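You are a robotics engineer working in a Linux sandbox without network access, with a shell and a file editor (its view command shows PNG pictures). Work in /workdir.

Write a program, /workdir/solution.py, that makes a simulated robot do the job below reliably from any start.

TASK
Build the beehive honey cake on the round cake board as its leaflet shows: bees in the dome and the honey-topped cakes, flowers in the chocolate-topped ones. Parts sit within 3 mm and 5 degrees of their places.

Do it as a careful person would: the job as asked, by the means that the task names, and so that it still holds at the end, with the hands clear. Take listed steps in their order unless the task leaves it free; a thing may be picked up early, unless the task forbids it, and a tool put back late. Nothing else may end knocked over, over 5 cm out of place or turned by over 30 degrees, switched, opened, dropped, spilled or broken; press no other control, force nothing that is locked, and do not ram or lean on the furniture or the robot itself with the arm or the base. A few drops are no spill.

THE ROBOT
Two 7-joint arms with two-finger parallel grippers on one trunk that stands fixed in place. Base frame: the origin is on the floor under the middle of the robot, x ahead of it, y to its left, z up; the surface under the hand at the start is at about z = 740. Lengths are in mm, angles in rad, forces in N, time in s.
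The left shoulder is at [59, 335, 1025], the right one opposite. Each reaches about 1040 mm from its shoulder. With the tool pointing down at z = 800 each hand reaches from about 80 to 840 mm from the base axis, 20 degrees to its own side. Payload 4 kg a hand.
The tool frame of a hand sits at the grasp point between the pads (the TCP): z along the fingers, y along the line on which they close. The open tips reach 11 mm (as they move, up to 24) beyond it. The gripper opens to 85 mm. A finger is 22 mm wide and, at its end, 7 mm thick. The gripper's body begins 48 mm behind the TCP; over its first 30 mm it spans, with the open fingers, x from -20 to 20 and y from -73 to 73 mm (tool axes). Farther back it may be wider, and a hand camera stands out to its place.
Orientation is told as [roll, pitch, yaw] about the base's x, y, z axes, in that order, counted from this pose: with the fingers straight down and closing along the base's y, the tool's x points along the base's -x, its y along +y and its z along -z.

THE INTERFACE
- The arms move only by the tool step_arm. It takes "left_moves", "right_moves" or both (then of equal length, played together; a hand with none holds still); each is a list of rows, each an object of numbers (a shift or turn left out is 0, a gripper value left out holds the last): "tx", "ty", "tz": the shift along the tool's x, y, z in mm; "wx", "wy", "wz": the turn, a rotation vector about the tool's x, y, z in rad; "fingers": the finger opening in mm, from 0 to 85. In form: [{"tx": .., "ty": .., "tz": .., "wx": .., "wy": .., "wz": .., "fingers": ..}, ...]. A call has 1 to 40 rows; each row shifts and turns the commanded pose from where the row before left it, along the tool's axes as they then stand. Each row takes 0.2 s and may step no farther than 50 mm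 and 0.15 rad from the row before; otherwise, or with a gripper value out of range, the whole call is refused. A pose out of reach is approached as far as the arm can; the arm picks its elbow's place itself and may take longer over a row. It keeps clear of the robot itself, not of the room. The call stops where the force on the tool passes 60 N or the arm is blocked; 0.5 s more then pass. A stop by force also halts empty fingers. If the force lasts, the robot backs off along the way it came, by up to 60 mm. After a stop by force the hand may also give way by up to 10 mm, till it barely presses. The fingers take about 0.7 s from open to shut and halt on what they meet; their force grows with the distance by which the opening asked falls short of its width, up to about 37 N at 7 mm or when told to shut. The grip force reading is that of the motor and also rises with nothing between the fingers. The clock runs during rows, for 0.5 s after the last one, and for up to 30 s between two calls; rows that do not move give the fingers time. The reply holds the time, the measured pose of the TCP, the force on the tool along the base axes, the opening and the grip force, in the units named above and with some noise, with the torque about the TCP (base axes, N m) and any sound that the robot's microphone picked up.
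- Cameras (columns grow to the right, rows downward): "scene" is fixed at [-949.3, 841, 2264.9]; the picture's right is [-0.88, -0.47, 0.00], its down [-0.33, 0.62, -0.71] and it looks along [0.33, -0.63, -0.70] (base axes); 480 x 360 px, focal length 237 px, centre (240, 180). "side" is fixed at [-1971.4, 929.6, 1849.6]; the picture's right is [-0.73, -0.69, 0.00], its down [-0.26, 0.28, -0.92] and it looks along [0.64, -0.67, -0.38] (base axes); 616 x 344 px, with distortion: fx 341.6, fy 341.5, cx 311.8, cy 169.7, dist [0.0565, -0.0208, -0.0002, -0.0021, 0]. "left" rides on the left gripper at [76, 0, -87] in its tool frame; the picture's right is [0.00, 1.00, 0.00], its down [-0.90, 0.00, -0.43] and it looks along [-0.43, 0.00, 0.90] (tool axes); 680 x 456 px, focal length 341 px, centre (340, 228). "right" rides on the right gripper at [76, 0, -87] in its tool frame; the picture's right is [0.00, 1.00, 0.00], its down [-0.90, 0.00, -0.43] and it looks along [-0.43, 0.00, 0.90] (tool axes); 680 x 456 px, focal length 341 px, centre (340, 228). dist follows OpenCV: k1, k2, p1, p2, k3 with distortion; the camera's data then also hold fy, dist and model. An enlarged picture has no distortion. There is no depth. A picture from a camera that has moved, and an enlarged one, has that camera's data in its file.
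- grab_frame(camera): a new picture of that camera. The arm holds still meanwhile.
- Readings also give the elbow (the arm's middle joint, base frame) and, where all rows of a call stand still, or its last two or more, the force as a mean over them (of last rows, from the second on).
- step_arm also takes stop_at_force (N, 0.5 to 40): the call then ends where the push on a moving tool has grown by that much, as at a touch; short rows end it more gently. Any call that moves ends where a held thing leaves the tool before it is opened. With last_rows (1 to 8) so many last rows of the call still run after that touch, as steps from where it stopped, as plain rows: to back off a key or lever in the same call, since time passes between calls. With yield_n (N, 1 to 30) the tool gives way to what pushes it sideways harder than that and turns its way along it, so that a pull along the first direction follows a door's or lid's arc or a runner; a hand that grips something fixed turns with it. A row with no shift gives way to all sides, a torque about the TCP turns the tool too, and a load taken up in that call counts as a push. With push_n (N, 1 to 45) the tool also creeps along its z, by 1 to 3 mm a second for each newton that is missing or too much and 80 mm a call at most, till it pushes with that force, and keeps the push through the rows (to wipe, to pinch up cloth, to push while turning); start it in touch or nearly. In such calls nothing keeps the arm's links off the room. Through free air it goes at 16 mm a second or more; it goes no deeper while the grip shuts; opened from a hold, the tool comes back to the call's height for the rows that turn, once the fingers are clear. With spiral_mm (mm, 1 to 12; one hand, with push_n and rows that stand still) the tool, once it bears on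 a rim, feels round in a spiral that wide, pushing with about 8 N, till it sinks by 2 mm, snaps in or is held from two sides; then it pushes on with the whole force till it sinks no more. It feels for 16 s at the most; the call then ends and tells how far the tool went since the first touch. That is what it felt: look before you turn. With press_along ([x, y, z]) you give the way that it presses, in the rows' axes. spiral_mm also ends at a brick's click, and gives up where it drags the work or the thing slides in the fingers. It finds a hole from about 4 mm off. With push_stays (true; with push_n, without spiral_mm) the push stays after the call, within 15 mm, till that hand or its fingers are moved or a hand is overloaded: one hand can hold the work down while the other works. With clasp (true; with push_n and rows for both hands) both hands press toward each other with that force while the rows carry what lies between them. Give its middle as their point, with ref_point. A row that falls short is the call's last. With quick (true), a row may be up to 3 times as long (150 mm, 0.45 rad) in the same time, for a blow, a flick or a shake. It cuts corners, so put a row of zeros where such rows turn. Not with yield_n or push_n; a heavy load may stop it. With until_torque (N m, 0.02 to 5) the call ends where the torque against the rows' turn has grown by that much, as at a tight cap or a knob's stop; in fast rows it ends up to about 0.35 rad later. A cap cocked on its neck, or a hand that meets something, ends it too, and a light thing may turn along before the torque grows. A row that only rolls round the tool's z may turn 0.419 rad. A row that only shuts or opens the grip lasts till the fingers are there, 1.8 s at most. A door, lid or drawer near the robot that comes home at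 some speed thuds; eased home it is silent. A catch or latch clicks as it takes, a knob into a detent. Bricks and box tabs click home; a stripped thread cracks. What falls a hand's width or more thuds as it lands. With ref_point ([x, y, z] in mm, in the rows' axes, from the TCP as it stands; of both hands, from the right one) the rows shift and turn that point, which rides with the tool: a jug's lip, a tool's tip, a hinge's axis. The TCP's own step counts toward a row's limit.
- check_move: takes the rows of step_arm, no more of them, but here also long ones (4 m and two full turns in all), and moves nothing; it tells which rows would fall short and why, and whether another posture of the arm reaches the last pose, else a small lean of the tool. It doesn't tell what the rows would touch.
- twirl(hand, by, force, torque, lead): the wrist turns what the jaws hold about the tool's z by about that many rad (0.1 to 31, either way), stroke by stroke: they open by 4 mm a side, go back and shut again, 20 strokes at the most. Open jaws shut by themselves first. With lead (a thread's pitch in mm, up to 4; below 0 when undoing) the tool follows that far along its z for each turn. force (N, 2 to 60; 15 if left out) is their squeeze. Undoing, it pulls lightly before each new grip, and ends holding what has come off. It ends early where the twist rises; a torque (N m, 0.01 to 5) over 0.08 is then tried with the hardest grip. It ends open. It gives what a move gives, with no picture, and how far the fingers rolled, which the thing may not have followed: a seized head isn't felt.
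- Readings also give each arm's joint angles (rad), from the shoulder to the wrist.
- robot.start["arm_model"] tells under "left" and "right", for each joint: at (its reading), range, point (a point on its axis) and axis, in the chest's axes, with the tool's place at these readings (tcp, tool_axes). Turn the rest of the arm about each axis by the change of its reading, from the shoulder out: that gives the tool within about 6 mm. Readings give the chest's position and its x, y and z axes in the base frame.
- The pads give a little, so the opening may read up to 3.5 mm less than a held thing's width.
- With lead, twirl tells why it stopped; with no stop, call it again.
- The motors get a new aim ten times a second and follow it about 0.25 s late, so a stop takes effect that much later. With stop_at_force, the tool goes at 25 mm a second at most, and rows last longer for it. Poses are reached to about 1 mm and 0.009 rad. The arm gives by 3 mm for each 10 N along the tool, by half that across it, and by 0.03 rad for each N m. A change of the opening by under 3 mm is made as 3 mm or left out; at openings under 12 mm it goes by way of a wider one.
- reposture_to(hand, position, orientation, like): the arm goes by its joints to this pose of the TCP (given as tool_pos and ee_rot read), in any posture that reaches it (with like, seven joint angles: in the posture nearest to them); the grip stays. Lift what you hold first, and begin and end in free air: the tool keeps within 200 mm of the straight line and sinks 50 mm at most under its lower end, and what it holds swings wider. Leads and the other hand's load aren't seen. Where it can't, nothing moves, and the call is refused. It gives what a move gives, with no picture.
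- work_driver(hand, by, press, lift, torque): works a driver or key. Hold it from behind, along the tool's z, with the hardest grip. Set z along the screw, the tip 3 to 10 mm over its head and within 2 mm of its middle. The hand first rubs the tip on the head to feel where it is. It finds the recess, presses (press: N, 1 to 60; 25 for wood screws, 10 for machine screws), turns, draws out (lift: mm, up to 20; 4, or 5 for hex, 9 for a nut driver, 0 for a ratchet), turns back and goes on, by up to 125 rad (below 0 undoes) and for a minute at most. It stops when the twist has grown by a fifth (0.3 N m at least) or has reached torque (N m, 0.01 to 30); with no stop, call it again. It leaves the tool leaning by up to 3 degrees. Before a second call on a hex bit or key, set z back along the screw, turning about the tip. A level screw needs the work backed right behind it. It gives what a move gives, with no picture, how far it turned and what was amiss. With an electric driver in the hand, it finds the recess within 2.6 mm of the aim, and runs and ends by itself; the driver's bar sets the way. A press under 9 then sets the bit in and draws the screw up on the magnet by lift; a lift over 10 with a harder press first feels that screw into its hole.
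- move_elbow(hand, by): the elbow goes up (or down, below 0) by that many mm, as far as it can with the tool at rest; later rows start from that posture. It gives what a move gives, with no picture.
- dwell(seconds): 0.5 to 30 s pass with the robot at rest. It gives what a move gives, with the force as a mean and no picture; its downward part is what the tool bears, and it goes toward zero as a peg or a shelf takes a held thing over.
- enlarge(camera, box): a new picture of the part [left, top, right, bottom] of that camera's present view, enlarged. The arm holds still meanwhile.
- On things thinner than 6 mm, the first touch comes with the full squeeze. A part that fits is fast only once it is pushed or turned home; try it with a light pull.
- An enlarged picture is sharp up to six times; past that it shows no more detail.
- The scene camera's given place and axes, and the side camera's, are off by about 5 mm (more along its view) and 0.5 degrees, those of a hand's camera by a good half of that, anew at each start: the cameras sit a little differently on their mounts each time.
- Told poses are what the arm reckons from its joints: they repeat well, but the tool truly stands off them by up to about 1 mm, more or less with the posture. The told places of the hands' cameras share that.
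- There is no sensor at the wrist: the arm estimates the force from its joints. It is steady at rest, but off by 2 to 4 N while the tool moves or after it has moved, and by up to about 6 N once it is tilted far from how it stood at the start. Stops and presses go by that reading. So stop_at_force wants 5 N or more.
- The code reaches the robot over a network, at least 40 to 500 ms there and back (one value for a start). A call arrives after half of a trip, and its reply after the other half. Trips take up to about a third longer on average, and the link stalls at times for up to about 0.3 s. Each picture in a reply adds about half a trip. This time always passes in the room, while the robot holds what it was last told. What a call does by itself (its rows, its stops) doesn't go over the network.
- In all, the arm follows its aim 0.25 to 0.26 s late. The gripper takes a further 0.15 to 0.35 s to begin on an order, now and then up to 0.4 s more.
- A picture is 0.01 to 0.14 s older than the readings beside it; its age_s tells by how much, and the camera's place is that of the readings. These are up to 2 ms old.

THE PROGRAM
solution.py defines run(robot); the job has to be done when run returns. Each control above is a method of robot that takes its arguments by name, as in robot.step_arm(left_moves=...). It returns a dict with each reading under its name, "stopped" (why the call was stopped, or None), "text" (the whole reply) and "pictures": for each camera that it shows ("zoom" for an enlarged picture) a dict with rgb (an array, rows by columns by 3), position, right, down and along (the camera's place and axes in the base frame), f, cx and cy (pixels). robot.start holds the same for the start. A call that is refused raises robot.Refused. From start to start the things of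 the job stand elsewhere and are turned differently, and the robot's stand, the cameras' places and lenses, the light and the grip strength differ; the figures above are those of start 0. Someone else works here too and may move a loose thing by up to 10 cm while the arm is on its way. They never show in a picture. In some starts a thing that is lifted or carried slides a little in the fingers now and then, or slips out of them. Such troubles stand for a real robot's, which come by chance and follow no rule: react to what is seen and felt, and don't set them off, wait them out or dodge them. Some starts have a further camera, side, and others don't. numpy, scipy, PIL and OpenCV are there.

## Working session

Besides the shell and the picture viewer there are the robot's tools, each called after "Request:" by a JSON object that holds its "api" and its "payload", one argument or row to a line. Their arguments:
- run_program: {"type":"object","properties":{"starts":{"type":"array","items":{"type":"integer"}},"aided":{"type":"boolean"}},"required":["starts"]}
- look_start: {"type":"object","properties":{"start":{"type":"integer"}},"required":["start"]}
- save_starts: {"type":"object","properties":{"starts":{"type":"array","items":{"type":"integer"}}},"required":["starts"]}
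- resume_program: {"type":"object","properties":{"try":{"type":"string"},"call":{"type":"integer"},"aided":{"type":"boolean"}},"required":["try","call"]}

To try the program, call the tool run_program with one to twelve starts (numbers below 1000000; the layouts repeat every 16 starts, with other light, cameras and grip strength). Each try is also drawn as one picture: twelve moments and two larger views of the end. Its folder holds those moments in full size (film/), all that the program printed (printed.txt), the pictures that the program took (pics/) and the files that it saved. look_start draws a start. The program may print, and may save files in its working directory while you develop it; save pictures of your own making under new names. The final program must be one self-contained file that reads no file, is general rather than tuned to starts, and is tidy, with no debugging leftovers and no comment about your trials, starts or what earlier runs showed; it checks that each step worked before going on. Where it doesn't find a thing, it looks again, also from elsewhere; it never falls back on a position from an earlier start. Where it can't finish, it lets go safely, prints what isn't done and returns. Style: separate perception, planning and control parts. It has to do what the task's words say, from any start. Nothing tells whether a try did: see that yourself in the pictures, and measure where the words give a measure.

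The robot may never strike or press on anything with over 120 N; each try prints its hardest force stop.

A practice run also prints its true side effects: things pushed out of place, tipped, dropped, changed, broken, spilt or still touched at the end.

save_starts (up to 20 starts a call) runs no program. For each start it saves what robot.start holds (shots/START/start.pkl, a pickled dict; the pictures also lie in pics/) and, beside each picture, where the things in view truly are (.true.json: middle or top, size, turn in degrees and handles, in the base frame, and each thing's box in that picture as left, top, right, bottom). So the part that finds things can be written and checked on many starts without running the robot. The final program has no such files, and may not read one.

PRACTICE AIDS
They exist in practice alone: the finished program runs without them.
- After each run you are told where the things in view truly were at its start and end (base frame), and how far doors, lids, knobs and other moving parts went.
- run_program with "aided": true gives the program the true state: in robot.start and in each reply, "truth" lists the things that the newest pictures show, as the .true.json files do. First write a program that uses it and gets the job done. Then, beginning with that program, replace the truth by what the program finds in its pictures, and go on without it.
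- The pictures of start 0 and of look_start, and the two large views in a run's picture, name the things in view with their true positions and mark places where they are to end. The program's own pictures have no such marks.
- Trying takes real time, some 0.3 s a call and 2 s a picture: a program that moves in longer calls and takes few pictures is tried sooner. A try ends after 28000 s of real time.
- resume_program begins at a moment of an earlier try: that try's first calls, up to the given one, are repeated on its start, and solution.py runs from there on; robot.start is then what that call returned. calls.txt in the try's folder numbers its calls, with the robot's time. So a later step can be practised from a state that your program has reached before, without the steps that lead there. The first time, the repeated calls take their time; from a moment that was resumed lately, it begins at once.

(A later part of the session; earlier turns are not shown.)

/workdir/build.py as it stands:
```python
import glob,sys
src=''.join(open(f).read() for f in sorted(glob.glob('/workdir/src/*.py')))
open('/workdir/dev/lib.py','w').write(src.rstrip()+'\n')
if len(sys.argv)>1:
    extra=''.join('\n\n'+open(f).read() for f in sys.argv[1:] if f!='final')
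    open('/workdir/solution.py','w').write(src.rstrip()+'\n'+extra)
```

```bash
cd /workdir && ls runs | tail -5 && grep "TEST\|gap asked\|MISHAP\|held" runs/078_start633/log.txt | head -80; cat dev/x_head.py; cat dev/e_c.py
```

```text
077_start634
077_start635
077_start636
077_start645
078_start633
1300 c5   gap asked 85.0 is 84.8 force 0.1
1302 c6   gap asked 85.0 is 84.8 force 0.0
1328 c19 TEST petal top 4.6 tilt 180
1328 c19 TEST calyx 42 lean 42 az -45 cam^ w 15.4
1332 c20   gap asked 23.4 is 23.5 force 0.0
1342 c26   gap asked 15.1 is 15.9 force 0.7
1343 c27   gap asked 14.8 is 15.7 force 1.8
1345 c29   p16 held q 0.95 d [-0.1  0.1 -0.3] turn [ 0.  -0.1 -0.3] 
1345 c29 TEST held 1.7
1351 c31   gap asked 23.4 is 23.5 force 0.0
1362 c36 TEST lower 42 lean 42 az 92 cam^ w 22.2
1368 c38   gap asked 30.2 is 30.5 force 0.0
1376 c43   gap asked 21.8 is 21.6 force 0.5
1377 c44   gap asked 21.5 is 21.9 force 0.1
1379 c45   gap asked 21.2 is 21.6 force 0.0
1381 c46   gap asked 20.9 is 21.3 force 0.6
1383 c47   gap asked 20.6 is 21.3 force 1.3
1385 c49   p21 held q 0.90 d [ 1.8 -0.7  0.5] turn [-0.  -0.  -0.2] 
1385 c49 TEST held 1.2
1391 c51   gap asked 30.2 is 29.7 force 0.1
1400 c56 TEST petal top 4.5 tilt 180
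1400 c56 TEST calyx 26 lean 26 az -30 cam^ w 15.4
1402 c57   gap asked 23.4 is 24.0 force 0.0
1411 c63   gap asked 15.0 is 15.7 force 1.1
1413 c65   p26 held q 0.97 d [ 0.2 -0.  -0.2] turn [ 0.1  0.1 -0.2] 
1413 c65 TEST held 1.6
1418 c67   gap asked 23.4 is 23.5 force 0.1
1428 c72 TEST lower 26 lean 26 az 92 cam^ w 22.2
1435 c74   gap asked 30.2 is 30.5 force 0.1
1443 c79   gap asked 21.8 is 22.4 force 2.2
1445 c81   p31 held q 0.91 d [-0.5 -0.8  0.5] turn [-0.4  1.2  0. ] 
1445 c81 TEST held 2.1
1451 c83   gap asked 30.2 is 30.5 force 0.0
1460 c88 TEST petal top 6.8 tilt 180
1460 c88 TEST calyx 48 lean 48 az 105 cam^ w 15.4
1462 c89   gap asked 23.4 is 23.2 force 0.1
1474 c95   gap asked 15.1 is 15.7 force 0.5
1476 c96   gap asked 14.8 is 15.7 force 1.7
1478 c98   p36 held q 0.95 d [-0.7 -0.   0.2] turn [-0.2  0.  -0.1] 
1478 c98 TEST held 2.0
1483 c100   gap asked 23.4 is 23.2 force 0.0
1493 c105 TEST lower 48 lean 48 az 93 cam^ w 22.2
1501 c107   gap asked 30.2 is 30.5 force 0.1
1508 c112   gap asked 21.8 is 22.7 force 0.4
1510 c113   gap asked 21.5 is 22.7 force 0.8
1512 c115   p41 held q 0.95 d [-0.8 -0.7  0.4] turn [-0.1  0.1 -0.2] 
1512 c115 TEST held 1.8
1518 c117   gap asked 30.2 is 30.5 force 0.0
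1528 c122 TEST petal top 6.9 tilt 180
1528 c122 TEST calyx 35 lean 35 az -30 cam^ w 15.4
1530 c123   gap asked 23.4 is 23.2 force 0.1
1539 c129   gap asked 15.0 is 15.7 force 1.7
1541 c131   p46 held q 0.98 d [-0.1 -0.   0. ] turn [-0.   0.  -0.2] 
1541 c131 TEST held 1.9
1547 c133   gap asked 23.4 is 23.2 force 0.1
1557 c138 TEST lower 35 lean 35 az 93 cam^ w 22.2
1564 c140   gap asked 30.2 is 30.5 force 0.0
1571 c145   gap asked 21.8 is 22.7 force 0.4
1573 c146   gap asked 21.5 is 22.4 force 1.3
1575 c148   p51 held q 0.98 d [-0.  -0.7  0.3] turn [ 0.1  0.1 -0.4] 
1575 c148 TEST held 1.7
1581 c150   gap asked 30.2 is 30.0 force 0.0
1590 c155 TEST plain 42 lean 42 az 95 cam^ w 22.2
1603 c161   gap asked 21.8 is 22.4 force 0.1
1605 c162   gap asked 21.5 is 21.3 force 0.3
1607 c163   gap asked 21.2 is 21.3 force 0.1
1608 c164   gap asked 20.9 is 21.3 force 0.0
1610 c165   gap asked 20.6 is 20.5 force 0.0
1612 c166   gap asked 20.3 is 20.5 force 0.0
1614 c167   gap asked 20.0 is 20.5 force 0.0
1616 c168   gap asked 19.7 is 19.7 force 0.2
1618 c169   gap asked 19.4 is 20.0 force 0.1
1620 c170   gap asked 19.1 is 18.9 force 0.0
1622 c171   gap asked 18.8 is 18.9 force 0.0
1623 c172   gap asked 30.2 is 30.0 force 0.2
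1623 c172 MISHAP the sugar flower isn't where it was
1623 c172 TEST failed the sugar flower isn't where it was
1633 c177 TEST petal top 4.6 tilt 180
1633 c177 TEST calyx 0 lean 0 az 30 cam- w 15.4
1635 c178   gap asked 23.4 is 24.0 force 0.0
# grips on a flower that lies on its head
_pn=pinches
def variant(name,part):
    k,pose=part.kind,part.pose;g=globals()
    if name!='calyx':
        G0=list(outer_grasps(k,pose,TABLE));return G0
    calyx=apply(pose,k.shape.pieces[-2].vertices);top=max(apply(pose,p.vertices)[:,2].max() for p in k.shape.pieces[:5])
    g['pinches']=lambda k,pose,count:[pinch_on(calyx,a,pose[:3,3]) for a in heading(around(12)/2)]
    G0=list(outer_grasps(k,pose,top-.9));g['pinches']=_pn;say('TEST petal top %.1f tilt %.0f'%(top-TABLE,np.degrees(tilt_of(pose))));return G0
def build(j):
    H=j.hands=Hands(G['r']);H.world=W=j.world
    for a in H.arms: a.set_gap(85)
    Job.wake(j);part=W.all_of(FLOWER)[0];part.base=None;part.pose=level((640,-62,745));part.lost=True
    for name,lean in [(n,l) for l in (42,26,48,35) for n in ('calyx','lower')]+[('plain',42),('calyx',0),('calyx',55)]:
        try:
            j.recover()
            if part not in W.things or tilt_of(part.pose)<2.6: say('TEST not on its head');break
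            Gs=[x for x in variant(name,part) if abs(np.degrees(np.arccos(-(part.pose@x.tool)[2,2].round(6)))-lean)<2]
            C=efforts(W,H.arms,part,Site([part.pose]),Gs)[0][0,0]+[x.cost for x in Gs]
            if not np.isfinite(C).any(): say('TEST',name,lean,'no grasp');continue
            x=Gs[np.argmin(C)]
            if name=='lower': x=x._replace(tool=inv(part.pose)@shifted(part.pose@x.tool,-1.2*Z))
            say('TEST',name,lean,desc(part.pose@x.tool),'w %.1f'%x.width);a=H.arms[0]
            H.take(part,Step(a,x,None,None,0));H.check_load(a.look(H.load_hull()));say('TEST held',a.read('grip_force'))
            z=a.aim[2,3];a.lower_to(z-(H.load_hull()[:,2].min()-TABLE)+.7);H.let_go();H.way_out=z;H.back_off();part.lost=True
        except Mishap as m: say('TEST failed',m)
Job.build=build;Job.finish=lambda j:None
from dev.sub import *
between('34_','def pinches(','def inner_grasps','''def pinches(kind, pose, floor, count):
    """The level lines along which the fingers can close on a topper's head (its stick is too thin
    for a gentle grip), or on a cake: across its flats or, less well, its corners."""
    first = np.arctan2(*sideways(pose)[1::-1])
    if kind.tip:
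        head, axes = apply(pose, kind.head), heading(first + around(count) / 2)
        return [pinch_on(head, axis, pose[:3, 3]) for axis in axes]
    centre, yaws = apply(pose, kind.waist * Z), kind.yaws[:len(kind.yaws) // 2]
    spans = [(yaw, 2 * kind.radius, 0) for yaw in yaws]
    if kind.shows_yaw:
        spans += [(yaw + TAU / 12, width / np.cos(TAU / 12), 8 * (pose[2, 2] > 0.8))
                  for yaw, width, _ in spans]
    return [Pinch(centre, unit(pose[:3, :3] @ heading(yaw) * (1, 1, 0)), width, 0, cost)
            for yaw, width, cost in spans if abs(pose[2, :3] @ heading(yaw)) < 0.3]


''')
```

```bash
cd /workdir && cp solution.py /tmp/instrumented_last.py && python3 build.py final && diff solution.py bak/solution_p.py && echo same; wc -l src/*; cat src/15_hand*
```

```text
same
   113 src/00_geometry.py
   347 src/10_kit.py
    62 src/15_hand.py
   261 src/20_vision.py
   183 src/25_detect.py
   221 src/27_track.py
    68 src/30_arm_model.py
   163 src/32_world.py
   321 src/34_steps.py
   166 src/40_control.py
   198 src/44_hands.py
   328 src/50_job.py
  2431 total
FULL_GAP = 85.0
POINTING_DOWN = np.diag([-1.0, 1.0, -1.0])


def fingertip(gap):
    """How far the fingertips reach beyond the TCP at an opening."""
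    return np.interp(gap, (0, 15, 30, 45, 60, 72, 85), (24.3, 24.2, 23.4, 21.7, 18.9, 15.7, 11))


def pad_shape(gap):
    """Both pads in the tool frame, as they look, with their rounded ends."""
    end = fingertip(gap) + 0.7
    profile = [(6 + 5 * np.cos(angle), end - 5 + 5 * np.sin(angle))
               for angle in np.linspace(0, TAU / 4, 6)] + [(11, end - 37)]
    pad = np.vstack([corners((-x, x), gap / 2 + np.array([0.15, 6.75]), (z,)) for x, z in profile])
    return Shape(*(Piece(pad * (1, side, 1), ANY, samples=80) for side in (1, -1)))


def finger_hulls(gap):
    """Convex point sets, in the tool frame, that cover the gripper in its own camera's view."""
    tip, half = fingertip(gap), gap / 2
    finger = [corners((-11, 11), (half, half + 7), (tip - 38, tip + 1)),
              corners((-10, 10), (half + 6, half + 15), (tip - 38, tip - 5)),
              np.vstack([corners((-20, 20), (half - 2, half + 18), (tip - 54, tip - 36)),
                         corners((-20, 20), (4, 22), (-82, -70))]),
              np.vstack([corners((-15, 15), (half + 10, half + 33), (tip - 60, tip - 42)),
                         corners((-15, 15), (45, 75), (-85, -80))])]
    palm = corners((-20, 20), (-42, 42), (-75, -50))
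    return [palm] + [points * (1, side, 1) for points in finger for side in (1, -1)]


def both_sides(balls):
    return np.vstack([balls, np.array(balls) * (1, -1, 1, 1)])


def pad_balls(gap):
    """Balls (x, y, z, radius) in the tool frame that cover the ends of the fingers."""
    tip, half = fingertip(gap), gap / 2
    return both_sides([(x, half + 3.5, tip - 3.5, 3.5) for x in (-7.5, -2.5, 2.5, 7.5)]
                      + [(x, half + 6.5, tip - up, 7) for x in (-4, 4) for up in (12, 22, 32)])


def body_balls(gap):
    """Balls that cover the rest of the hand, its camera and the wrist."""
    tip, half = fingertip(gap), gap / 2
    links = [(x, half + out, tip - up, 14) for x in (-6, 6) for out, up in ((8, 50), (19, 56))]
    palm = [(0, 34 + half / 2, -56, 19), (0, 55, -80, 20), (0, 20, -70, 24), (57, 24, -152, 30)]
    return np.vstack([both_sides(links + palm),
                      [(83, 0, -98, 24), (52, 0, -108, 24), (-38, 0, -99, 23), (0, 0, -100, 36),
                       (0, 0, -135, 42), (0, 0, -180, 48), (0, 0, -240, 52), (0, 0, -310, 60)]])


def hand_balls(gap):
    return np.vstack([pad_balls(gap), body_balls(gap)])


def pad_bottom(tools, gaps):
    """The height of the pads' lowest corner at these tool poses."""
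    x, y, z, height = np.moveaxis(tools[..., 2, :], -1, 0)
    return height + fingertip(gaps) * z - 11 * abs(x) - (gaps / 2 + 11) * abs(y)
```

```bash
cd /workdir && grep "TEST\|MISHAP" runs/078_start633/log.txt | tail -8; cat src/34_steps.py
```

```text
1623 c172 MISHAP the sugar flower isn't where it was
1623 c172 TEST failed the sugar flower isn't where it was
1633 c177 TEST petal top 4.6 tilt 180
1633 c177 TEST calyx 0 lean 0 az 30 cam- w 15.4
1648 c187 TEST held 1.7
1662 c194 TEST petal top 8.3 tilt 180
1662 c194 TEST calyx 55 lean 55 az 105 cam^ w 15.4
1676 c203 TEST held 1.7
LEANS = np.array([0, 15, 26, 35, 42, 48, 55, 62]) * DEGREE
FINGER_PLAY = 4.0            # room between an open finger and the part
PAD_LIFT = 1.4               # least height of the pads over what the part rests on
HOVER = 50.0                 # height from which the hand comes straight down
STEP_COST = 3.0              # what one more transfer counts for against awkwardness

# Holds inside a ring: the tool's lean, where its tip is (off the ring's axis, over its foot), and
# where a finger's back meets the wall (off the closing line, behind the finger's face).
RING_HOLDS = [(0, (0, 9.5), (11, 7)), (20, (3.5, 5.8), (8, 13)), (26, (6.5, 7.8), (8, 13)),
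              (35, (9, 8.8), (6, 13))]

Pinch = namedtuple("Pinch", "centre axis width spread cost")
Grasp = namedtuple("Grasp", "tool width loose cost")    # the openings in touch and clear of it
Step = namedtuple("Step", "arm grasp site pose cost")


@dataclass(eq=False)
class Site:
    """Poses in which a part can rest at one spot, measured from the first of the anchors that
    is in view. A topper may be let go that high over its seat, to slide down its hole."""
    poses: list
    base: Thing = None
    anchors: tuple = ()
    drop: float = 0.0
    cost: float = 0.0

    @property
    def floor(self):
        return TABLE if self.base is None else self.base.top[2]

    @property
    def lie(self):
        """Which way is up here, in the part's frame."""
        return tuple(self.poses[0][2, :3].round(1).tolist())


def hole_site(kind, cake, yaws, cost=0.0):
    poses = [level(cake.top + kind.seat * Z, yaw) for yaw in yaws]
    drop = 2 if cake.kind is DOME else kind.tip - kind.seat - 6
    return Site(poses, cake, (cake,), drop, cost)


def goal_site(place, board):
    yaws = yaw_of(board.pose) + place.kind.yaws
    if place.kind.tip:
        return hole_site(place.kind, place.below.part, yaws)
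    anchors = (board, place.below.part) if place.below else (board,)
    return Site([level(apply(board.pose, place.point), yaw) for yaw in yaws], anchors[-1], anchors)


def holder_sites(world, part):
    """The holes of the placed cakes in which a topper can stand to be taken anew."""
    own = HONEY if part.kind is BEE else CHOCOLATE
    return [hole_site(part.kind, cake, around(24), 2.0 * (cake.kind is not own))
            for cake in world.all_of(HONEY) + world.all_of(CHOCOLATE)
            if part.kind.tip and cake.base and set(world.resting_on(cake)) <= {part}]


def sideways(pose):
    """A level line across a part's axis; its own x if it stands on its foot or its head."""
    return unit(pose[:3, 0] * (1, 1, 0) if abs(pose[2, 2]) > 0.8 else np.cross(Z, pose[:3, 2]))


def table_lies(part, aslant):
    """How a part may be laid down: as it rests by itself, or as it lies; a topper also aslant, if
    it may tip over. What is on its head is righted some way and left to settle; a round cake so
    far that the hand needs room beneath it."""
    def lie(turn, lift=0.0):
        return frame((lift - (kind.shape.cloud @ turn[2]).min()) * Z, turn)

    kind, tilt, now = part.kind, tilt_of(part.pose), part.pose[:3, :3]
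    if tilt < 0.6:
        rest = next(rest for rest in kind.rests if not kind.tip or rest[2, 2] < 0.8)
        return [rest, lie(spin(spin_vector(rest) / 2))] if kind.tip and aslant else [rest]
    if tilt < 1.9:
        return [lie(now)] if kind.tip else [lie(now), kind.rests[0]]
    if kind.tip:
        turns = [spin(min(tilt - 1.2, 1.45) * way * sideways(part.pose)) for way in (1, -1)]
        return [lie(now), lie(max((turn @ now for turn in turns), key=lambda turn: turn[2, 2]))]
    if kind is DOME:
        left, lift = TAU / 2 - 2 * LEANS[-1], 26
    elif kind in LAYERS:
        left, lift = TAU / 2 - LEANS[-1] - LEANS[-2], 12
    else:
        left, lift = TAU / 4, 0
    return [lie(now), kind.rests[0],
            *(lie(spin(left * Y) @ spin(yaw * Z), lift) for yaw in around(6))]


def table_sites(world, part, aslant=False):
    """Free spots where a part can be laid down, turned, to be taken anew."""
    return [Site([level(spot, yaw) @ lie for yaw in around(16)], drop=part.kind.tip / 4)
            for spot in world.free_spots(part, 3) for lie in table_lies(part, aslant)]


def closing_along(axis, lean):
    """The rotation of a tool that closes along a level axis and leans about it."""
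    return spin(lean * axis) @ np.c_[np.cross(Z, axis), axis, -Z]


def pinch_on(cloud, axis, origin):
    """Where fingers that close along a level axis meet a cloud of points round an origin."""
    along = cloud @ axis
    near, far = (cloud[abs(along - end) < 0.3].mean(0) for end in (along.min(), along.max()))
    centre, spread = (near + far) / 2, norm(np.cross(far - near, axis)) / 2
    return Pinch(centre, axis, np.ptp(along), spread,
                 0.4 * spread + 0.25 * flat_distance(centre, origin))


def pinches(kind, pose, count):
    """The level lines along which the fingers can close on a topper's head (its stick is too thin
    for a gentle grip), or on a cake: across its flats or, if it has fallen over, its corners."""
    first = np.arctan2(*sideways(pose)[1::-1])
    if kind.tip:
        head, axes = apply(pose, kind.head), heading(first + around(count) / 2)
        return [pinch_on(head, axis, pose[:3, 3]) for axis in axes]
    centre, yaws = apply(pose, kind.waist * Z), kind.yaws[:len(kind.yaws) // 2]
    if pose[2, 2] > 0.8:
        return [Pinch(centre, axis, 2 * kind.radius, 0, 0) for axis in heading(first + yaws)]
    spans = [(yaw, 2 * kind.radius) for yaw in yaws]
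    if kind.shows_yaw:
        spans += [(yaw + TAU / 12, width / np.cos(TAU / 12)) for yaw, width in spans]
    return [Pinch(centre, unit(pose[:3, :3] @ heading(yaw) * (1, 1, 0)), width, 0, 0)
            for yaw, width in spans if abs(pose[2, :3] @ heading(yaw)) < 0.3]


def inner_grasps(kind):
    """Ways to hold a ring with the backs of the fingers against the wall of its hole."""
    axes = [axis for axis in heading(around(24)) if kind is not DOORWAY or abs(axis[1]) < 0.72]
    for axis, (lean, (ahead, up), (aside, behind)) in itertools.product(axes, RING_HOLDS):
        width = 2 * (np.sqrt(kind.bore ** 2 - aside ** 2) - behind)
        for signed in {lean, -lean}:
            turn = closing_along(axis, signed * DEGREE)
            tip = ahead * unit(turn[:, 2] * (1, 1, 0)) + up * Z
            yield Grasp(frame(tip - fingertip(width) * turn[:, 2], turn), width,
                        max(width - 2 * FINGER_PLAY - 1, 0), lean / 20)


def spares_stick(kind, grasp):
    """Whether a topper's stick stays clear of the pads."""
    x, y, z = apply(inv(grasp.tool), np.outer(np.linspace(-7, -kind.tip, 12), Z)).T
    beside, between = abs(x) > 14, abs(y) < grasp.width / 2 - 2.5
    return (beside | between | (z > fingertip(grasp.width) + 2)).all()


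def outer_grasps(kind, pose, floor, count=10):
    """Ways to hold a part between the fingers, for each pinch and each lean of the tool."""
    back = inv(pose)
    for pinch in pinches(kind, pose, count):
        bite = min(kind.bite, pinch.centre[2] - floor - PAD_LIFT - 0.1)
        gaps = pinch.width, pinch.width + 2 * FINGER_PLAY
        for axis, lean in itertools.product((pinch.axis, -pinch.axis), np.r_[LEANS, -LEANS[1:]]):
            if lean and pinch.spread > 4.2:
                continue
            turn, sine, cosine = closing_along(axis, lean), abs(np.sin(lean)), np.cos(lean)
            depth = max(bite / (sine + cosine), (bite - 11 * sine) / cosine)
            if lean:
                offsets = [(np.sign(-turn[2, 0]) * (11 - (bite - depth * cosine) / sine), 0)]
            else:
                offsets = [(share * (9.5 - pinch.spread), abs(share))
                           for share in ((0, -0.5, 0.5, -1, 1) if kind.tip else (0,))]
            for offset, cost in offsets:
                point = pinch.centre - turn @ (offset, 0, fingertip(pinch.width) - depth)
                grasp = Grasp(back @ frame(point, turn), *gaps, pinch.cost + cost + abs(lean))
                if not kind.tip or spares_stick(kind, grasp):
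                    yield grasp


def makeshift_grasps(topper):
    """Holds on a topper that lies far off or against something. The pads close on whatever comes
    between them, be that only one end of it; so they start a little wide. A flower is not taken
    end on, as it would twist out."""
    rim, origin = topper.footprint, topper.position
    rim = rim[rim[:, 2] > topper.floor + PAD_LIFT]
    foot = np.r_[origin[:2], max(topper.floor + PAD_LIFT, origin[2] - 8)]
    axes = [axis for axis in heading(around(40))
            if topper.kind is not FLOWER or abs(axis @ topper.pose[:3, 2]) < 0.7]
    for axis, lean in itertools.product(axes, (0, 0.7, -0.7)):
        turn, across = closing_along(axis, lean), np.cross(Z, axis)
        for offset in np.arange(-15, 16, 1.5):
            tip = foot + offset * across + 11 * abs(np.sin(lean)) * Z
            x, _, z = ((rim - tip) @ turn).T
            beside = np.maximum(abs(x) - 11, z if lean else -np.inf)
            if beside.min() > -3:
                continue
            pinch = pinch_on(rim[beside < 1], axis, origin)
            sure = pinch_on(rim[beside < -1.5] * (1, 1, 0), axis, origin)
            slope, skew = (pinch.width - sure.width) / 2.5, 2 * sure.spread / max(sure.width, 1)
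            high = pinch.centre[2] > topper.floor + 4.5
            if high and sure.width > 10 and slope < 0.6 and skew < 0.3:
                point = tip + turn @ (0, (pinch.centre - tip) @ axis, -fingertip(pinch.width))
                cost = 2.5 + 2 * pinch.cost + 6 * (slope + skew) + 3 * abs(lean)
                yield Grasp(inv(topper.pose) @ frame(point, turn), pinch.width + 1,
                            pinch.width + 2 * FINGER_PLAY, cost)


def grasps_of(kind, pose, floor):
    """Ways to hold a part that rests so, with the tool's pose in the part's frame."""
    return inner_grasps(kind) if kind.held_inside else outer_grasps(kind, pose, floor)


def efforts(world, arms, part, site, grasps):
    """The costs of taking the part from a site and of putting it there, by arm, pose and grasp."""
    if not grasps:
        return np.empty((2, len(arms), len(site.poses), 0))
    widths = np.array([grasp.width for grasp in grasps])
    tools = np.array(site.poses)[:, None] @ np.array([grasp.tool for grasp in grasps])
    drops = np.maximum(site.floor + PAD_LIFT - pad_bottom(tools, widths), 0)
    tools[..., 2, 3] += drops
    hovering = tools.copy()
    hovering[..., 2, 3] += HOVER
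    costs = np.array([arm.linkage.strain(tools) + arm.linkage.strain(hovering) for arm in arms]) / 2
    flattest = -0.2 if part.kind is DOME and site.lie[2] < 1 else -0.4
    costs[:, (drops > site.drop + 0.6) | (tools[..., 2, 2] > flattest)] = np.inf
    tried = np.nonzero(np.isfinite(costs).any(0))
    gaps, which = np.unique([round(grasp.loose) for grasp in grasps], return_inverse=True)
    pads, bodies = (placed(tools[tried], np.array([balls(gap) for gap in gaps])[which[tried[1]]])
                    for balls in (pad_balls, body_balls))
    room = np.min([world.room(pads, [part, site.base]), world.room(bodies, [part]) - 2,
                   headroom(bodies) - 2], axis=0)
    sight = unit(tools[tried][:, :3, :3] @ (-76, 0, 107))
    cramped = np.interp(room, (0.3, 2, 5, 10, 20), (5, 3, 1.2, 0.3, 0), np.inf)
    costs[:, tried[0], tried[1]] += cramped + np.interp(-sight[:, 2], (0, 0.2, 0.7), (3, 0.8, 0))
    hides_site = bool(site.anchors) & (widths > 55) & (tools[..., 2, 2] > -0.62)
    return np.where(drops > 0.6, np.inf, costs), costs + 0.12 * drops + 5 * hides_site + site.cost


def first_holds(world, arms, part):
    """The grasps by which a part can be taken from where it is, and their costs by arm.
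    A topper that lies where it is hard to get at is offered the best of many more."""
    kind, here = part.kind, Site([part.pose], part.base)
    grasps, most = list(grasps_of(kind, part.pose, part.floor)), None
    costs = efforts(world, arms, part, here, grasps)[0][:, 0]
    if kind.tip and tilt_of(part.pose) > 1 and (costs.min(0) < 2).sum() < 8:
        grasps, most = [*outer_grasps(kind, part.pose, part.floor, 60), *makeshift_grasps(part)], 99
        costs = efforts(world, arms, part, here, grasps)[0][:, 0]
    totals = costs.min(0) + [grasp.cost for grasp in grasps]
    chosen = [index for index in np.argsort(totals)[:most] if totals[index] < np.inf]
    return [grasps[index] for index in chosen], costs[:, chosen]


def ranked_steps(world, arms, part, goals, stops, holds):
    """The next transfer of a part that is to reach one of the goal sites, perhaps by way of the
    stops, in the order of the whole chain's cost. It begins with one of the holds."""
    kind, sites, grasps, opening = part.kind, [*goals, *stops], list(holds[0]), holds[1]
    if not grasps:
        return []
    meant_for = [None] * len(grasps)
    for lie, site in {site.lie: site for site in stops}.items():
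        grasps += [grasp for grasp in grasps_of(kind, site.poses[0], site.floor) if grasp.cost < 2]
        meant_for += [lie] * (len(grasps) - len(meant_for))
    takes, puts = (np.concatenate(costs, axis=1) for costs in
                   zip(*(efforts(world, arms, part, site, grasps) for site in sites)))
    puts += [grasp.cost for grasp in grasps]
    targets = [(site, pose) for site in sites for pose in site.poses]
    lies = [site.lie for site, _ in targets]
    takes[:, [[lie != meant for meant in meant_for] for lie in lies]] = np.inf
    remaining = np.array([0 if site in goals else np.inf for site, _ in targets])
    for _ in range(3):
        onward = (puts + remaining[:, None]).min(1, keepdims=True)
        remaining = np.minimum(remaining, STEP_COST + (takes + onward).min((0, 2)))
    totals = opening[:, None] + (puts + remaining[:, None])[..., :opening.shape[1]]
    best = zip(*np.unravel_index(np.argsort(totals, axis=None)[:400], totals.shape))
    return [Step(arms[a], grasps[g], *targets[t], totals[a, t, g])
            for a, t, g in best if totals[a, t, g] < np.inf]


def laden_balls(kind, grasp):
    """Balls that cover the hand and the part in it."""
    load = apply(inv(grasp.tool), kind.shape.hull.vertices)
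    return np.vstack([hand_balls(grasp.width), np.c_[load, np.ones(len(load))]])


def letting_go(site, pose, grasp):
    """The tool's pose when it lets a part go over that pose, with the pads clear of the floor."""
    tool = pose @ grasp.tool
    return shifted(tool, max(0.5, site.floor + PAD_LIFT - pad_bottom(tool, grasp.width)) * Z)


def workable(world, part, step, held):
    """Whether the arm's joints can go through the whole transfer."""
    arm, grasp, joints, start = step.arm, step.grasp, step.arm.joints, step.arm.aim
    legs = [(part.pose @ grasp.tool, hand_balls(grasp.loose)),
            (letting_go(step.site, step.pose, grasp), laden_balls(part.kind, grasp))]
    for tool, balls in legs[held:]:
        hover, margin = shifted(tool, HOVER * Z), 0.05 if held else 0.12
        found = route(world, arm.linkage, joints, start, hover, balls, [part], margin)
        if not found or arm.linkage.follow(found[1], glide(hover, tool, 20), 0.05) is None:
            return False
        joints, start = found[1], hover
    return True


def plan_step(world, arms, part, goals, grip=None, made=(), failed=()):
    """The best workable transfer toward the goals, or None. The grip is (arm, grasp) if the part
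    is held. Stops are only weighed if going straight is awkward. Further stops after those made,
    and grasps like those that failed, come last."""
    def cost(step):
        turns = [norm(spin_vector(inv(other.grasp.tool) @ step.grasp.tool)) for other in failed]
        return (step.cost + 1.5 * np.less(turns, 0.3).sum() + len(made) * (step.site not in goals)
                + 0.4 * step.arm.at_home)

    if grip:
        holds = [grip[1]], np.array([[0 if arm is grip[0] else np.inf] for arm in arms])
    else:
        holds = first_holds(world, arms, part)
    holders, best = holder_sites(world, part), None
    for stops, enough in (([], 1), (holders, 2), (holders + table_sites(world, part), 0)):
        steps = sorted(ranked_steps(world, arms, part, goals, stops, holds), key=cost)
        steps = [step for step in steps[:12] + steps[12::12] if not best or cost(step) < cost(best)]
        best = next((step for step in steps if workable(world, part, step, grip is not None)), best)
        if best and cost(best) < enough * (STEP_COST + 1):
            break
    return best


def misplacement(place, board):
    """How far (mm) and by what angle a place's part is off it; a topper, off its cake's hole."""
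    return deviation(place.kind, place.part.pose, goal_site(place, board).poses[0])
```

```bash
cd /workdir && cat src/32_world.py src/50_job.py
```

```text
def placed(poses, balls):
    """Balls given in a moving frame, at these poses of it."""
    poses = np.asarray(poses)
    centres = balls[..., :3] @ poses[..., :3, :3].swapaxes(-1, -2) + poses[..., None, :3, 3]
    return np.concatenate([centres, np.broadcast_to(balls[..., 3:], centres[..., :1].shape)], -1)


def headroom(balls):
    """How high over the table each set of balls is."""
    return (balls[..., 2] - balls[..., 3]).min(-1) - TABLE


class World:
    """What stands on the table: the things of the kit, and pillars round everything else."""

    AMPLE = 30.0             # more room than this is not told apart

    def __init__(self):
        self.things, self.furnishings = [], np.empty((0, 3))
        self.set_clutter([])

    def set_clutter(self, tops):
        cells = [(x, y, z) for x, y, top in tops for z in np.arange(top, TABLE - CELL / 2, -CELL)]
        self.tops, self.clutter = np.reshape(tops, (-1, 3)), cKDTree(np.reshape(cells, (-1, 3)))
        if not self.furnishings.size:
            self.furnishings = self.tops

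    def is_furnished(self, point):
        """Whether something other than the kit has stood at a point from the first."""
        return (flat_distance(self.furnishings, point) < 20).any()

    def all_of(self, kind):
        return [thing for thing in self.things if thing.kind is kind]

    def lacks(self, kind):
        return len(self.all_of(kind)) < kind.count

    def resting_on(self, base):
        return [thing for thing in self.things if thing.base is base]

    def besides(self, thing):
        return [other for other in self.things if other is not thing]

    def under(self, thing):
        """The highest thing that lies beneath this one's middle; None for the table."""
        middle = apply(thing.pose, thing.kind.middle)
        below = [other for other in self.besides(thing)
                 if other.top[2] < middle[2] and not self.bears(thing, other)
                 and other.kind.shape.distance(other.pose, (*middle[:2], other.top[2] - 10)) < 0]
        return max(below, key=lambda other: other.top[2], default=None)

    def bears(self, base, thing):
        return thing.base is not None and (thing.base is base or self.bears(base, thing.base))

    def is_covered(self, part):
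        """Whether a part has to be there, as it bears a thing that is not lost."""
        return part.kind in PARTS and any(self.bears(part, thing) and not thing.lost
                                          for thing in self.things)

    def taking_up(self, part, site):
        """The other things that lie where the part is to go."""
        return [thing for thing in self.resting_on(site.base) if thing is not part
                and flat_distance(thing.position, site.poses[0][:3, 3])
                < thing.kind.radius + part.kind.radius + 4]

    def neighbours(self, part):
        """The parts that may be in a hand's way to this one: the loose ones, then the cakes
        round the hive; the nearest first."""
        apart = {other: flat_distance(other.position, part.position) - other.kind.radius
                 for other in self.besides(part)
                 if other.kind in ((HONEY, CHOCOLATE) if other.base else PARTS)}
        near = [other for other in apart
                if apart[other] < part.kind.radius + (30 if other.base else 70)]
        return sorted(near, key=lambda other: (other.base is not None, apart[other]))

    def forget(self, thing):
        for load in self.resting_on(thing):
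            self.forget(load)
        self.things.remove(thing)

    def correct(self, thing, pose):
        """Takes a new measurement of a thing; what it carries goes along."""
        for load in self.resting_on(thing):
            self.correct(load, pose @ inv(thing.pose) @ load.pose)
        thing.pose = pose

    def room(self, balls, without=()):
        """The least room that each set of balls has; the table doesn't count."""
        if balls.size > 80_000:
            return np.concatenate([self.room(half, without) for half in np.array_split(balls, 2)])
        points, radii = balls[..., :3].reshape(-1, 3), balls[..., 3].ravel()
        apart = self.clutter.query(points, distance_upper_bound=radii.max(initial=0) + 40)[0]
        apart -= CELL / 3
        for thing in self.things:
            if thing not in without:
                low, high, pad = thing.hull.min(0), thing.hull.max(0), radii[:, None] + self.AMPLE
                near = ((points > low - pad) & (points < high + pad)).all(1)
                apart[near] = np.minimum(apart[near],
                                         thing.kind.shape.distance(thing.pose, points[near]))
        return np.minimum(apart - radii, self.AMPLE).reshape(balls.shape[:-1]).min(-1)

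    def room_around(self, part):
        return self.room(np.r_[part.position, 20][None], [part, part.base])

    def free_spots(self, part, count):
        """Roomy points of the table, well apart, as near as may be to where both arms reach."""
        points = corners(range(380, 701, 20), range(-400, 461, 20), (TABLE,))
        balls = np.c_[points + 10 * Z, np.full(len(points), part.kind.radius + 25)]
        room, spots = self.room(balls[:, None], [part]), []
        for index in np.argsort(flat_distance(points, (520, 0)) - 15 * room):
            if room[index] > 0 and all(norm(points[index] - spot) > 140 for spot in spots):
                spots.append(points[index])
        return spots[:count]


def ways(start, goal, stride=35.0):
    """Paths from one tool pose to another that go up, across and down; low ones come first."""
    middle = (start[:3, 3] + goal[:3, 3]) / 2
    detours = itertools.product((0, 35, 70, 110, 160, 220, 290), (0, 120, 240))
    for rise, back in sorted(detours, key=lambda detour: detour[0] + detour[1] / 2):
        cruise = min(start[2, 3], goal[2, 3]) + rise
        first, last = (shifted(pose, max(0, cruise - pose[2, 3]) * Z) for pose in (start, goal))
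        via = np.r_[middle[0] - back, middle[1], (first[2, 3] + last[2, 3]) / 2]
        up = glide(start, first, stride) + [first] if cruise > start[2, 3] else []
        down = [last] + glide(last, goal, stride) if cruise > goal[2, 3] else []
        for across in sorted((glide(first, last, stride, turns, via) for turns in (0, 1, -1)),
                             key=len)[:2]:
            yield up + across + down


def route(world, linkage, joints, start, goal, balls, without=(), margin=0.05):
    """A free path that the arm can follow, and the joint angles at its end; or None."""
    ends = placed([start, goal], balls)
    at_ends = np.minimum(world.room(ends, without), headroom(ends)) - 2
    if at_ends[1] < -2:
        return None
    for path in ways(start, goal):
        swept = placed(path, balls)
        away = flat_distance(swept[:, None, 0], ends[:, 0])
        needed = np.minimum(20, (at_ends + 0.2 * away).min(1))
        if (np.minimum(world.room(swept, without), headroom(swept)) >= needed).all():
            end = linkage.follow(joints, path, margin)
            if end is not None:
                return path, end
    return None


def viewpoints(world, arm, target, eyes):
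    """Tool poses that show the target from one of the eyes, as (cost, pose); the best first."""
    forward = unit((target - arm.linkage.shoulder) * (1, 1, 0))
    turns = [spin(lean * np.cross(forward, Z)) @ spin(yaw * Z) @ POINTING_DOWN
             for lean in (-0.2, 0, 0.3, 0.6, 0.85) for yaw in around(16)]
    tools = np.array([frame(eye - turn @ arm.camera.mount[:3, 3], turn)
                      for eye in eyes for turn in turns])
    right, down, along = (inv(tools @ arm.camera.mount) @ np.r_[target, 1]).T[:3]
    aside = np.maximum(abs(right) / 0.7, abs(down + 0.25 * along) / 0.25) / np.maximum(along, 1)
    balls = placed(tools, np.vstack([hand_balls(arm.gap), pad_balls(0)]))
    free = (aside < 1) & (np.minimum(world.room(balls), headroom(balls)) > 22)
    costs = np.where(free, arm.linkage.strain(tools) + aside, np.inf)
    costs += np.repeat(np.arange(len(eyes)), len(turns)) * 0.3
    return [(costs[i], tools[i]) for i in np.argsort(costs)[:6] if costs[i] < np.inf]


# ======================================================================================
# The job
# ======================================================================================

AIMED_AT = 1.8, 3.5 * DEGREE         # a part that was just put farther off than this is set again
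TOLERATED = 2.3, 4.2 * DEGREE        # the task's tolerance, less that of a measurement
BEARABLE = 4.0, 10 * DEGREE          # work goes on atop a part that seems no farther off than this
ATTEMPTS, ROUNDS = 14, 8

# Stations of the survey: rows of (x, z, forward lean), and each arm's y.
SURVEY_ROWS = (440, 1030, 0), (640, 1150, 0.7), (610, 1030, 0.12), (740, 1030, 0.55)
SURVEY_COLUMNS = {"right": (-400, -80), "left": (470, 170)}
SURVEY_SHIFTS = (0, 0, 0), (-30, -60, 20), (-30, 60, 20)


class Job:
    def __init__(self, robot):
        self.hands, self.places = Hands(robot), leaflet()
        self.world, self.survey_shifts = self.hands.world, itertools.cycle(SURVEY_SHIFTS)

    @property
    def board(self):
        return next(iter(self.world.all_of(BOARD)), None)

    def wake(self):
        """Sends the arms to their sides, and measures where their cameras sit. The pads are
        seen against one background after another, until they fit well."""
        for arm in self.hands.arms:
            views = arm.look_at_pads()
            for ahead in (0, 80, 160):
                with suppress(Mishap):
                    arm.go_home()
                    if ahead:
                        arm.move(shifted(arm.home, ahead * X), 30)
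                views = views[-2:] + arm.look_at_pads()
                fit = fit_pads(views)
                if fit.quality > SURE - 0.05:
                    break
            arm.camera.mount = inv(fit.pose) @ arm.camera.mount
            with suppress(Mishap):
                arm.go_home()

    def survey(self):
        """Looks the whole table over, in pairs of pictures, for what is missing of the kit and
        for what is in the way. Each survey looks from other places than the one before."""
        views, pairs, world, shift = [], [], self.world, next(self.survey_shifts)
        for arm in self.hands.arms:
            for row, (x, z, lean) in enumerate(SURVEY_ROWS):
                turn = spin(-lean * Y) @ spin(TAU / 2 * Z) @ POINTING_DOWN
                for y in SURVEY_COLUMNS[arm.side][::(-1) ** row]:
                    with suppress(Mishap):
                        self.hands.travel(arm, frame(np.add((x, y, z), shift), turn), 0)
                        first = arm.look()
                        if z < 1100:
                            views.append(first)
                        arm.move(shifted(arm.aim, 40 * Y), 41)
                        pairs.append((first.monochrome(), arm.look().monochrome()))
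        world.things += detect(views, KINDS, world.things)
        clouds = [stereo_points(*pair, world.things) for pair in pairs]
        world.set_clutter(pillars(np.vstack([np.empty((0, 3)), *clouds])))
        for kind in PARTS:
            while world.lacks(kind) and self.follow_up(stray := Thing(kind, np.eye(4)), views):
                world.things.append(stray)

    def study(self, thing, pose):
        """Looks for a thing near a pose, closely and from two sides. Tells whether it is there."""
        guess, others, views = replace(thing, pose=pose), self.world.besides(thing), []
        eyes = [guess.position + 70 * way + (-back, 0, 180 + thing.kind.radius)
                for back in (0, 70, 140) for way in heading(around(6) + TAU / 4)]
        eyes.sort(key=lambda eye: round(sum(other.hides(guess.hull, eye).mean()
                                            for other in others), 1))
        with suppress(Mishap):
            for _ in range(2):
                views.append(self.hands.go_and_look(guess.position, eyes, guess.hull, 22))
                eyes = [eye for eye in eyes if norm(eye - views[0].eye) > 110]
        fit = len(views) == 2 and examine(views, guess, others)
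        alike = [other for other in others if not other.lost
                 and (other.kind is thing.kind or other.kind.tumbles and thing.kind.tumbles)]
        if not fit or any(overlap(Thing(thing.kind, fit.pose), other) for other in alike):
            return False
        if self.world.is_covered(thing):
            thing.pose = fit.pose
        else:
            self.world.correct(thing, fit.pose)
            thing.base, thing.studied = self.world.under(thing), False
        self.world.set_clutter(thing.disown(self.world.tops))
        thing.lost = False
        return True

    def follow_up(self, thing, views):
        """Studies each spot where the views may show the thing; what was always there is no
        fallen cake. Tells whether it was found."""
        kind, tried = thing.kind, []
        for view in views:
            for pose in sightings(view, thing, self.world.besides(thing)):
                fallen = kind.tumbles and tilt_of(pose) > 2 * DEGREE
                if fallen and self.world.is_furnished(apply(pose, kind.middle)):
                    continue
                if at_hand(pose) and all(norm(pose[:3, 3] - point) > 8 for point in tried):
                    tried.append(pose[:3, 3])
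                    if self.study(thing, pose):
                        return True
        return False

    def search(self, thing):
        """Finds a lost thing again: where it lay, then from above round there. If it is neither
        near nor hidden beneath its load, it is forgotten."""
        def views(middle):
            for target in [middle, *(middle + 110 * heading(around(4)))]:
                eyes = [target + (-back, 0, 300) for back in (0, 100, 200)]
                with suppress(Mishap):
                    yield self.hands.go_and_look(target, eyes)

        in_the_air = thing.position[2] > thing.floor + 35
        if not in_the_air and self.study(thing, thing.pose) or self.world.is_covered(thing):
            thing.lost = False
        elif not self.follow_up(thing, views(np.r_[thing.position[:2], TABLE])):
            self.world.forget(thing)

    def find_doorway(self, ring):
        """Looks at the ring's side from one way after another, to learn how it is turned.
        A doorway that no view shows is taken to be in the part that was not seen."""
        unseen, bearing = np.ones(360), yaw_of(ring.pose) - TAU / 4
        for _ in range(5):
            eyes = [ring.position + out * heading(bearing + aside) + up * Z
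                    for aside in (0, 0.35, -0.35, 0.7, -0.7)
                    for out, up in ((190, 190), (150, 170), (230, 270))]
            try:
                view = self.hands.go_and_look(ring.position, eyes, ring.hull)
            except Mishap:
                break
            if not self.hands.measure(view, ring):
                raise Lost(ring)
            darkness = doorway_darkness(view.screened(ring, self.world.things), ring)
            unseen[np.isfinite(darkness)] = 0
            best = np.argmax(np.nan_to_num(darkness))
            whole = np.isfinite(darkness[[best - 2, best - 358]]).all()
            ring.studied = whole and darkness[best] > 0.4
            if not darkness[best] > 0.25:
                best = np.argmax(sum(np.roll(unseen, by) * (90 - abs(by)) for by in range(-45, 46)))
            bearing = best * DEGREE
            if ring.studied:
                break
        ring.pose = ring.pose @ level(0 * Z, bearing + TAU / 4 - yaw_of(ring.pose))

    def is_filled(self, place, limits=TOLERATED):
        part = place.part
        return (part in self.world.things and not part.lost
                and part.base is (place.below.part if place.below else self.board)
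                and part.base is not None and (part.studied or part.kind is not DOORWAY)
                and np.less(misplacement(place, self.board), limits).all())

    def can_stay(self, place):
        """Whether a place's part sits well enough. A cake that is still bare is easily reset."""
        bare = not (place.kind.tip or self.world.resting_on(place.part))
        return self.is_filled(place, AIMED_AT if bare else TOLERATED)

    def can_bear(self, place):
        """Whether what a place's part is to rest on is ready for it."""
        if not place.below:
            return self.board is not None
        if place.kind.tip:
            return self.is_filled(place.below, BEARABLE)
        return self.can_stay(place.below)

    def recover(self):
        """Gets the hand clear, checks what it holds, and finds whatever is lost."""
        hands = self.hands
        hands.back_off()
        if hands.load:
            with suppress(Lost):
                hands.check_load(hands.active.look(hands.load_hull()))
        if hands.load and any(thing.lost for thing in self.world.things):
            hands.lay_down()
        for thing in list(self.world.things):
            if thing.lost and thing in self.world.things:
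                self.search(thing)

    def bring(self, part, goals, done):
        """Moves a part toward the goal sites, transfer by transfer, until it is seen to be done."""
        hands, made, failed = self.hands, [], []
        for _ in range(ATTEMPTS):
            step = None
            try:
                self.recover()
                if part not in self.world.things or not goals():
                    break
                if part.kind is DOORWAY and not part.studied and not hands.load:
                    self.find_doorway(part)
                if not hands.load and done():
                    return True
                sites, grip = goals(), (hands.active, hands.grasp) if hands.load else None
                step = plan_step(self.world, hands.arms, part, sites, grip, made, failed)
                if step:
                    if not hands.load:
                        hands.take(part, step)
                    hands.put(step, AIMED_AT if step.site in sites else np.inf)
                    made.append(step)
                elif hands.load:
                    hands.lay_down()
                elif not hands.active.at_home:
                    hands.park()
                else:
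                    break
            except Mishap as mishap:
                print(f"{part.kind.name}: {mishap}")
                if step:
                    failed.append(step)
        self.free_hand()
        return False

    def set_aside(self, part):
        """Lays a part on a free spot of the table, after whatever rests on it."""
        start = part.position

        def goals():
            return [site for site in table_sites(self.world, part, aslant=True)
                    if flat_distance(site.poses[0][:3, 3], start) > 80]

        def done():
            return part.base is None and flat_distance(part.position, start) > 60

        loads = self.world.resting_on(part)
        return all(map(self.set_aside, loads)) and self.bring(part, goals, done)

    def dig_out(self, part):
        """Sets a part aside, and first as many of its neighbours as that takes. It is looked for
        anew after each, as it may have leant on that one."""
        for other in [None, *self.world.neighbours(part)]:
            if other and part in self.world.things and self.set_aside(other):
                part.lost = True
            if self.set_aside(part):
                return True
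        return False

    def candidates(self, place):
        """The parts that may go to a place, the handiest first. The dome may at last have the bee
        of a small cake, since a lying bee can only be stood up in a free hole of those."""
        world = self.world
        taken = [other.part for other in self.places if other is not place
                 and other.kind is place.kind and self.is_filled(other, BEARABLE)]
        free = [part for part in world.all_of(place.kind) if part not in taken]
        free.sort(key=lambda part: (part is place.part, bool(part.base), world.room_around(part)),
                  reverse=True)
        return free + taken if place.below and place.below.kind is DOME else free

    def fill(self, place):
        """Brings a part to the place, after taking away what lies on it or in the place.
        Tells whether one is seen to sit there."""
        world = self.world

        def goals():
            return [goal_site(place, self.board)] if self.can_bear(place) else []

        def bring():
            in_the_way = [thing for site in goals() for thing in world.taking_up(place.part, site)]
            return (all(map(self.dig_out, world.resting_on(place.part) + in_the_way))
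                    and self.bring(place.part, goals, lambda: self.is_filled(place, AIMED_AT))
                    or self.is_filled(place))

        parts = self.candidates(place)
        for place.part in parts:
            if bring():
                return True
        return bool(parts and goals()) and self.dig_out(place.part) and bring()

    def inspect(self):
        """Looks at the board and at each thing on it once more; last, from high up, at the hive."""
        hands, board = self.hands, self.board
        for foot in (place for place in self.places[::-1] if not place.below):
            stack = [place for place in self.places if flat_distance(place.point, foot.point) < 1]
            top = stack[-1].part.top
            eyes = [top + (-back, 0, up) for up in (170, 220) for back in (0, 60, 120)]
            if not hands.measure(hands.go_and_look(top, eyes), board):
                raise Lost(board)
            view = hands.active.look(np.vstack([place.part.hull for place in stack]))
            for place in stack:
                if place.kind.tip and len(stack) > 2:
                    view = hands.active.look(place.part.hull)
                place.part.lost = not (hands.measure(view, place.part) and self.is_filled(place))

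    def free_hand(self):
        with suppress(Mishap):
            self.hands.back_off()
            if self.hands.load:
                self.hands.lay_down()

    def open_places(self):
        return [place for place in self.places if not self.is_filled(place)]

    def attend(self, place):
        """Finds what is lost and fills the place if it is open, after a survey if the board or
        a part of its kind is missing. Tells whether the place is filled."""
        with suppress(Mishap):
            self.recover()
        if self.can_stay(place):
            return True
        if self.world.lacks(BOARD) or self.world.lacks(place.kind):
            self.survey()
        return self.fill(place)

    def build(self):
        """Fills the places in their order, then checks them all; what is amiss is done again."""
        self.wake()
        for _ in range(ROUNDS):
            if all(map(self.attend, self.places)):
                with suppress(Mishap):
                    self.inspect()
                    self.recover()
                    if not self.open_places():
                        return

    def finish(self):
        """Lets go, takes the hands away and tells what isn't done."""
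        self.free_hand()
        with suppress(Mishap):
            self.hands.park()
        undone = Counter(place.kind.name for place in self.open_places())
        if undone:
            print("Not in place:", ", ".join(f"{count} x {name}" for name, count in undone.items()))


def run(robot):
    job = Job(robot)
    try:
        job.build()
    finally:
        job.finish()
```

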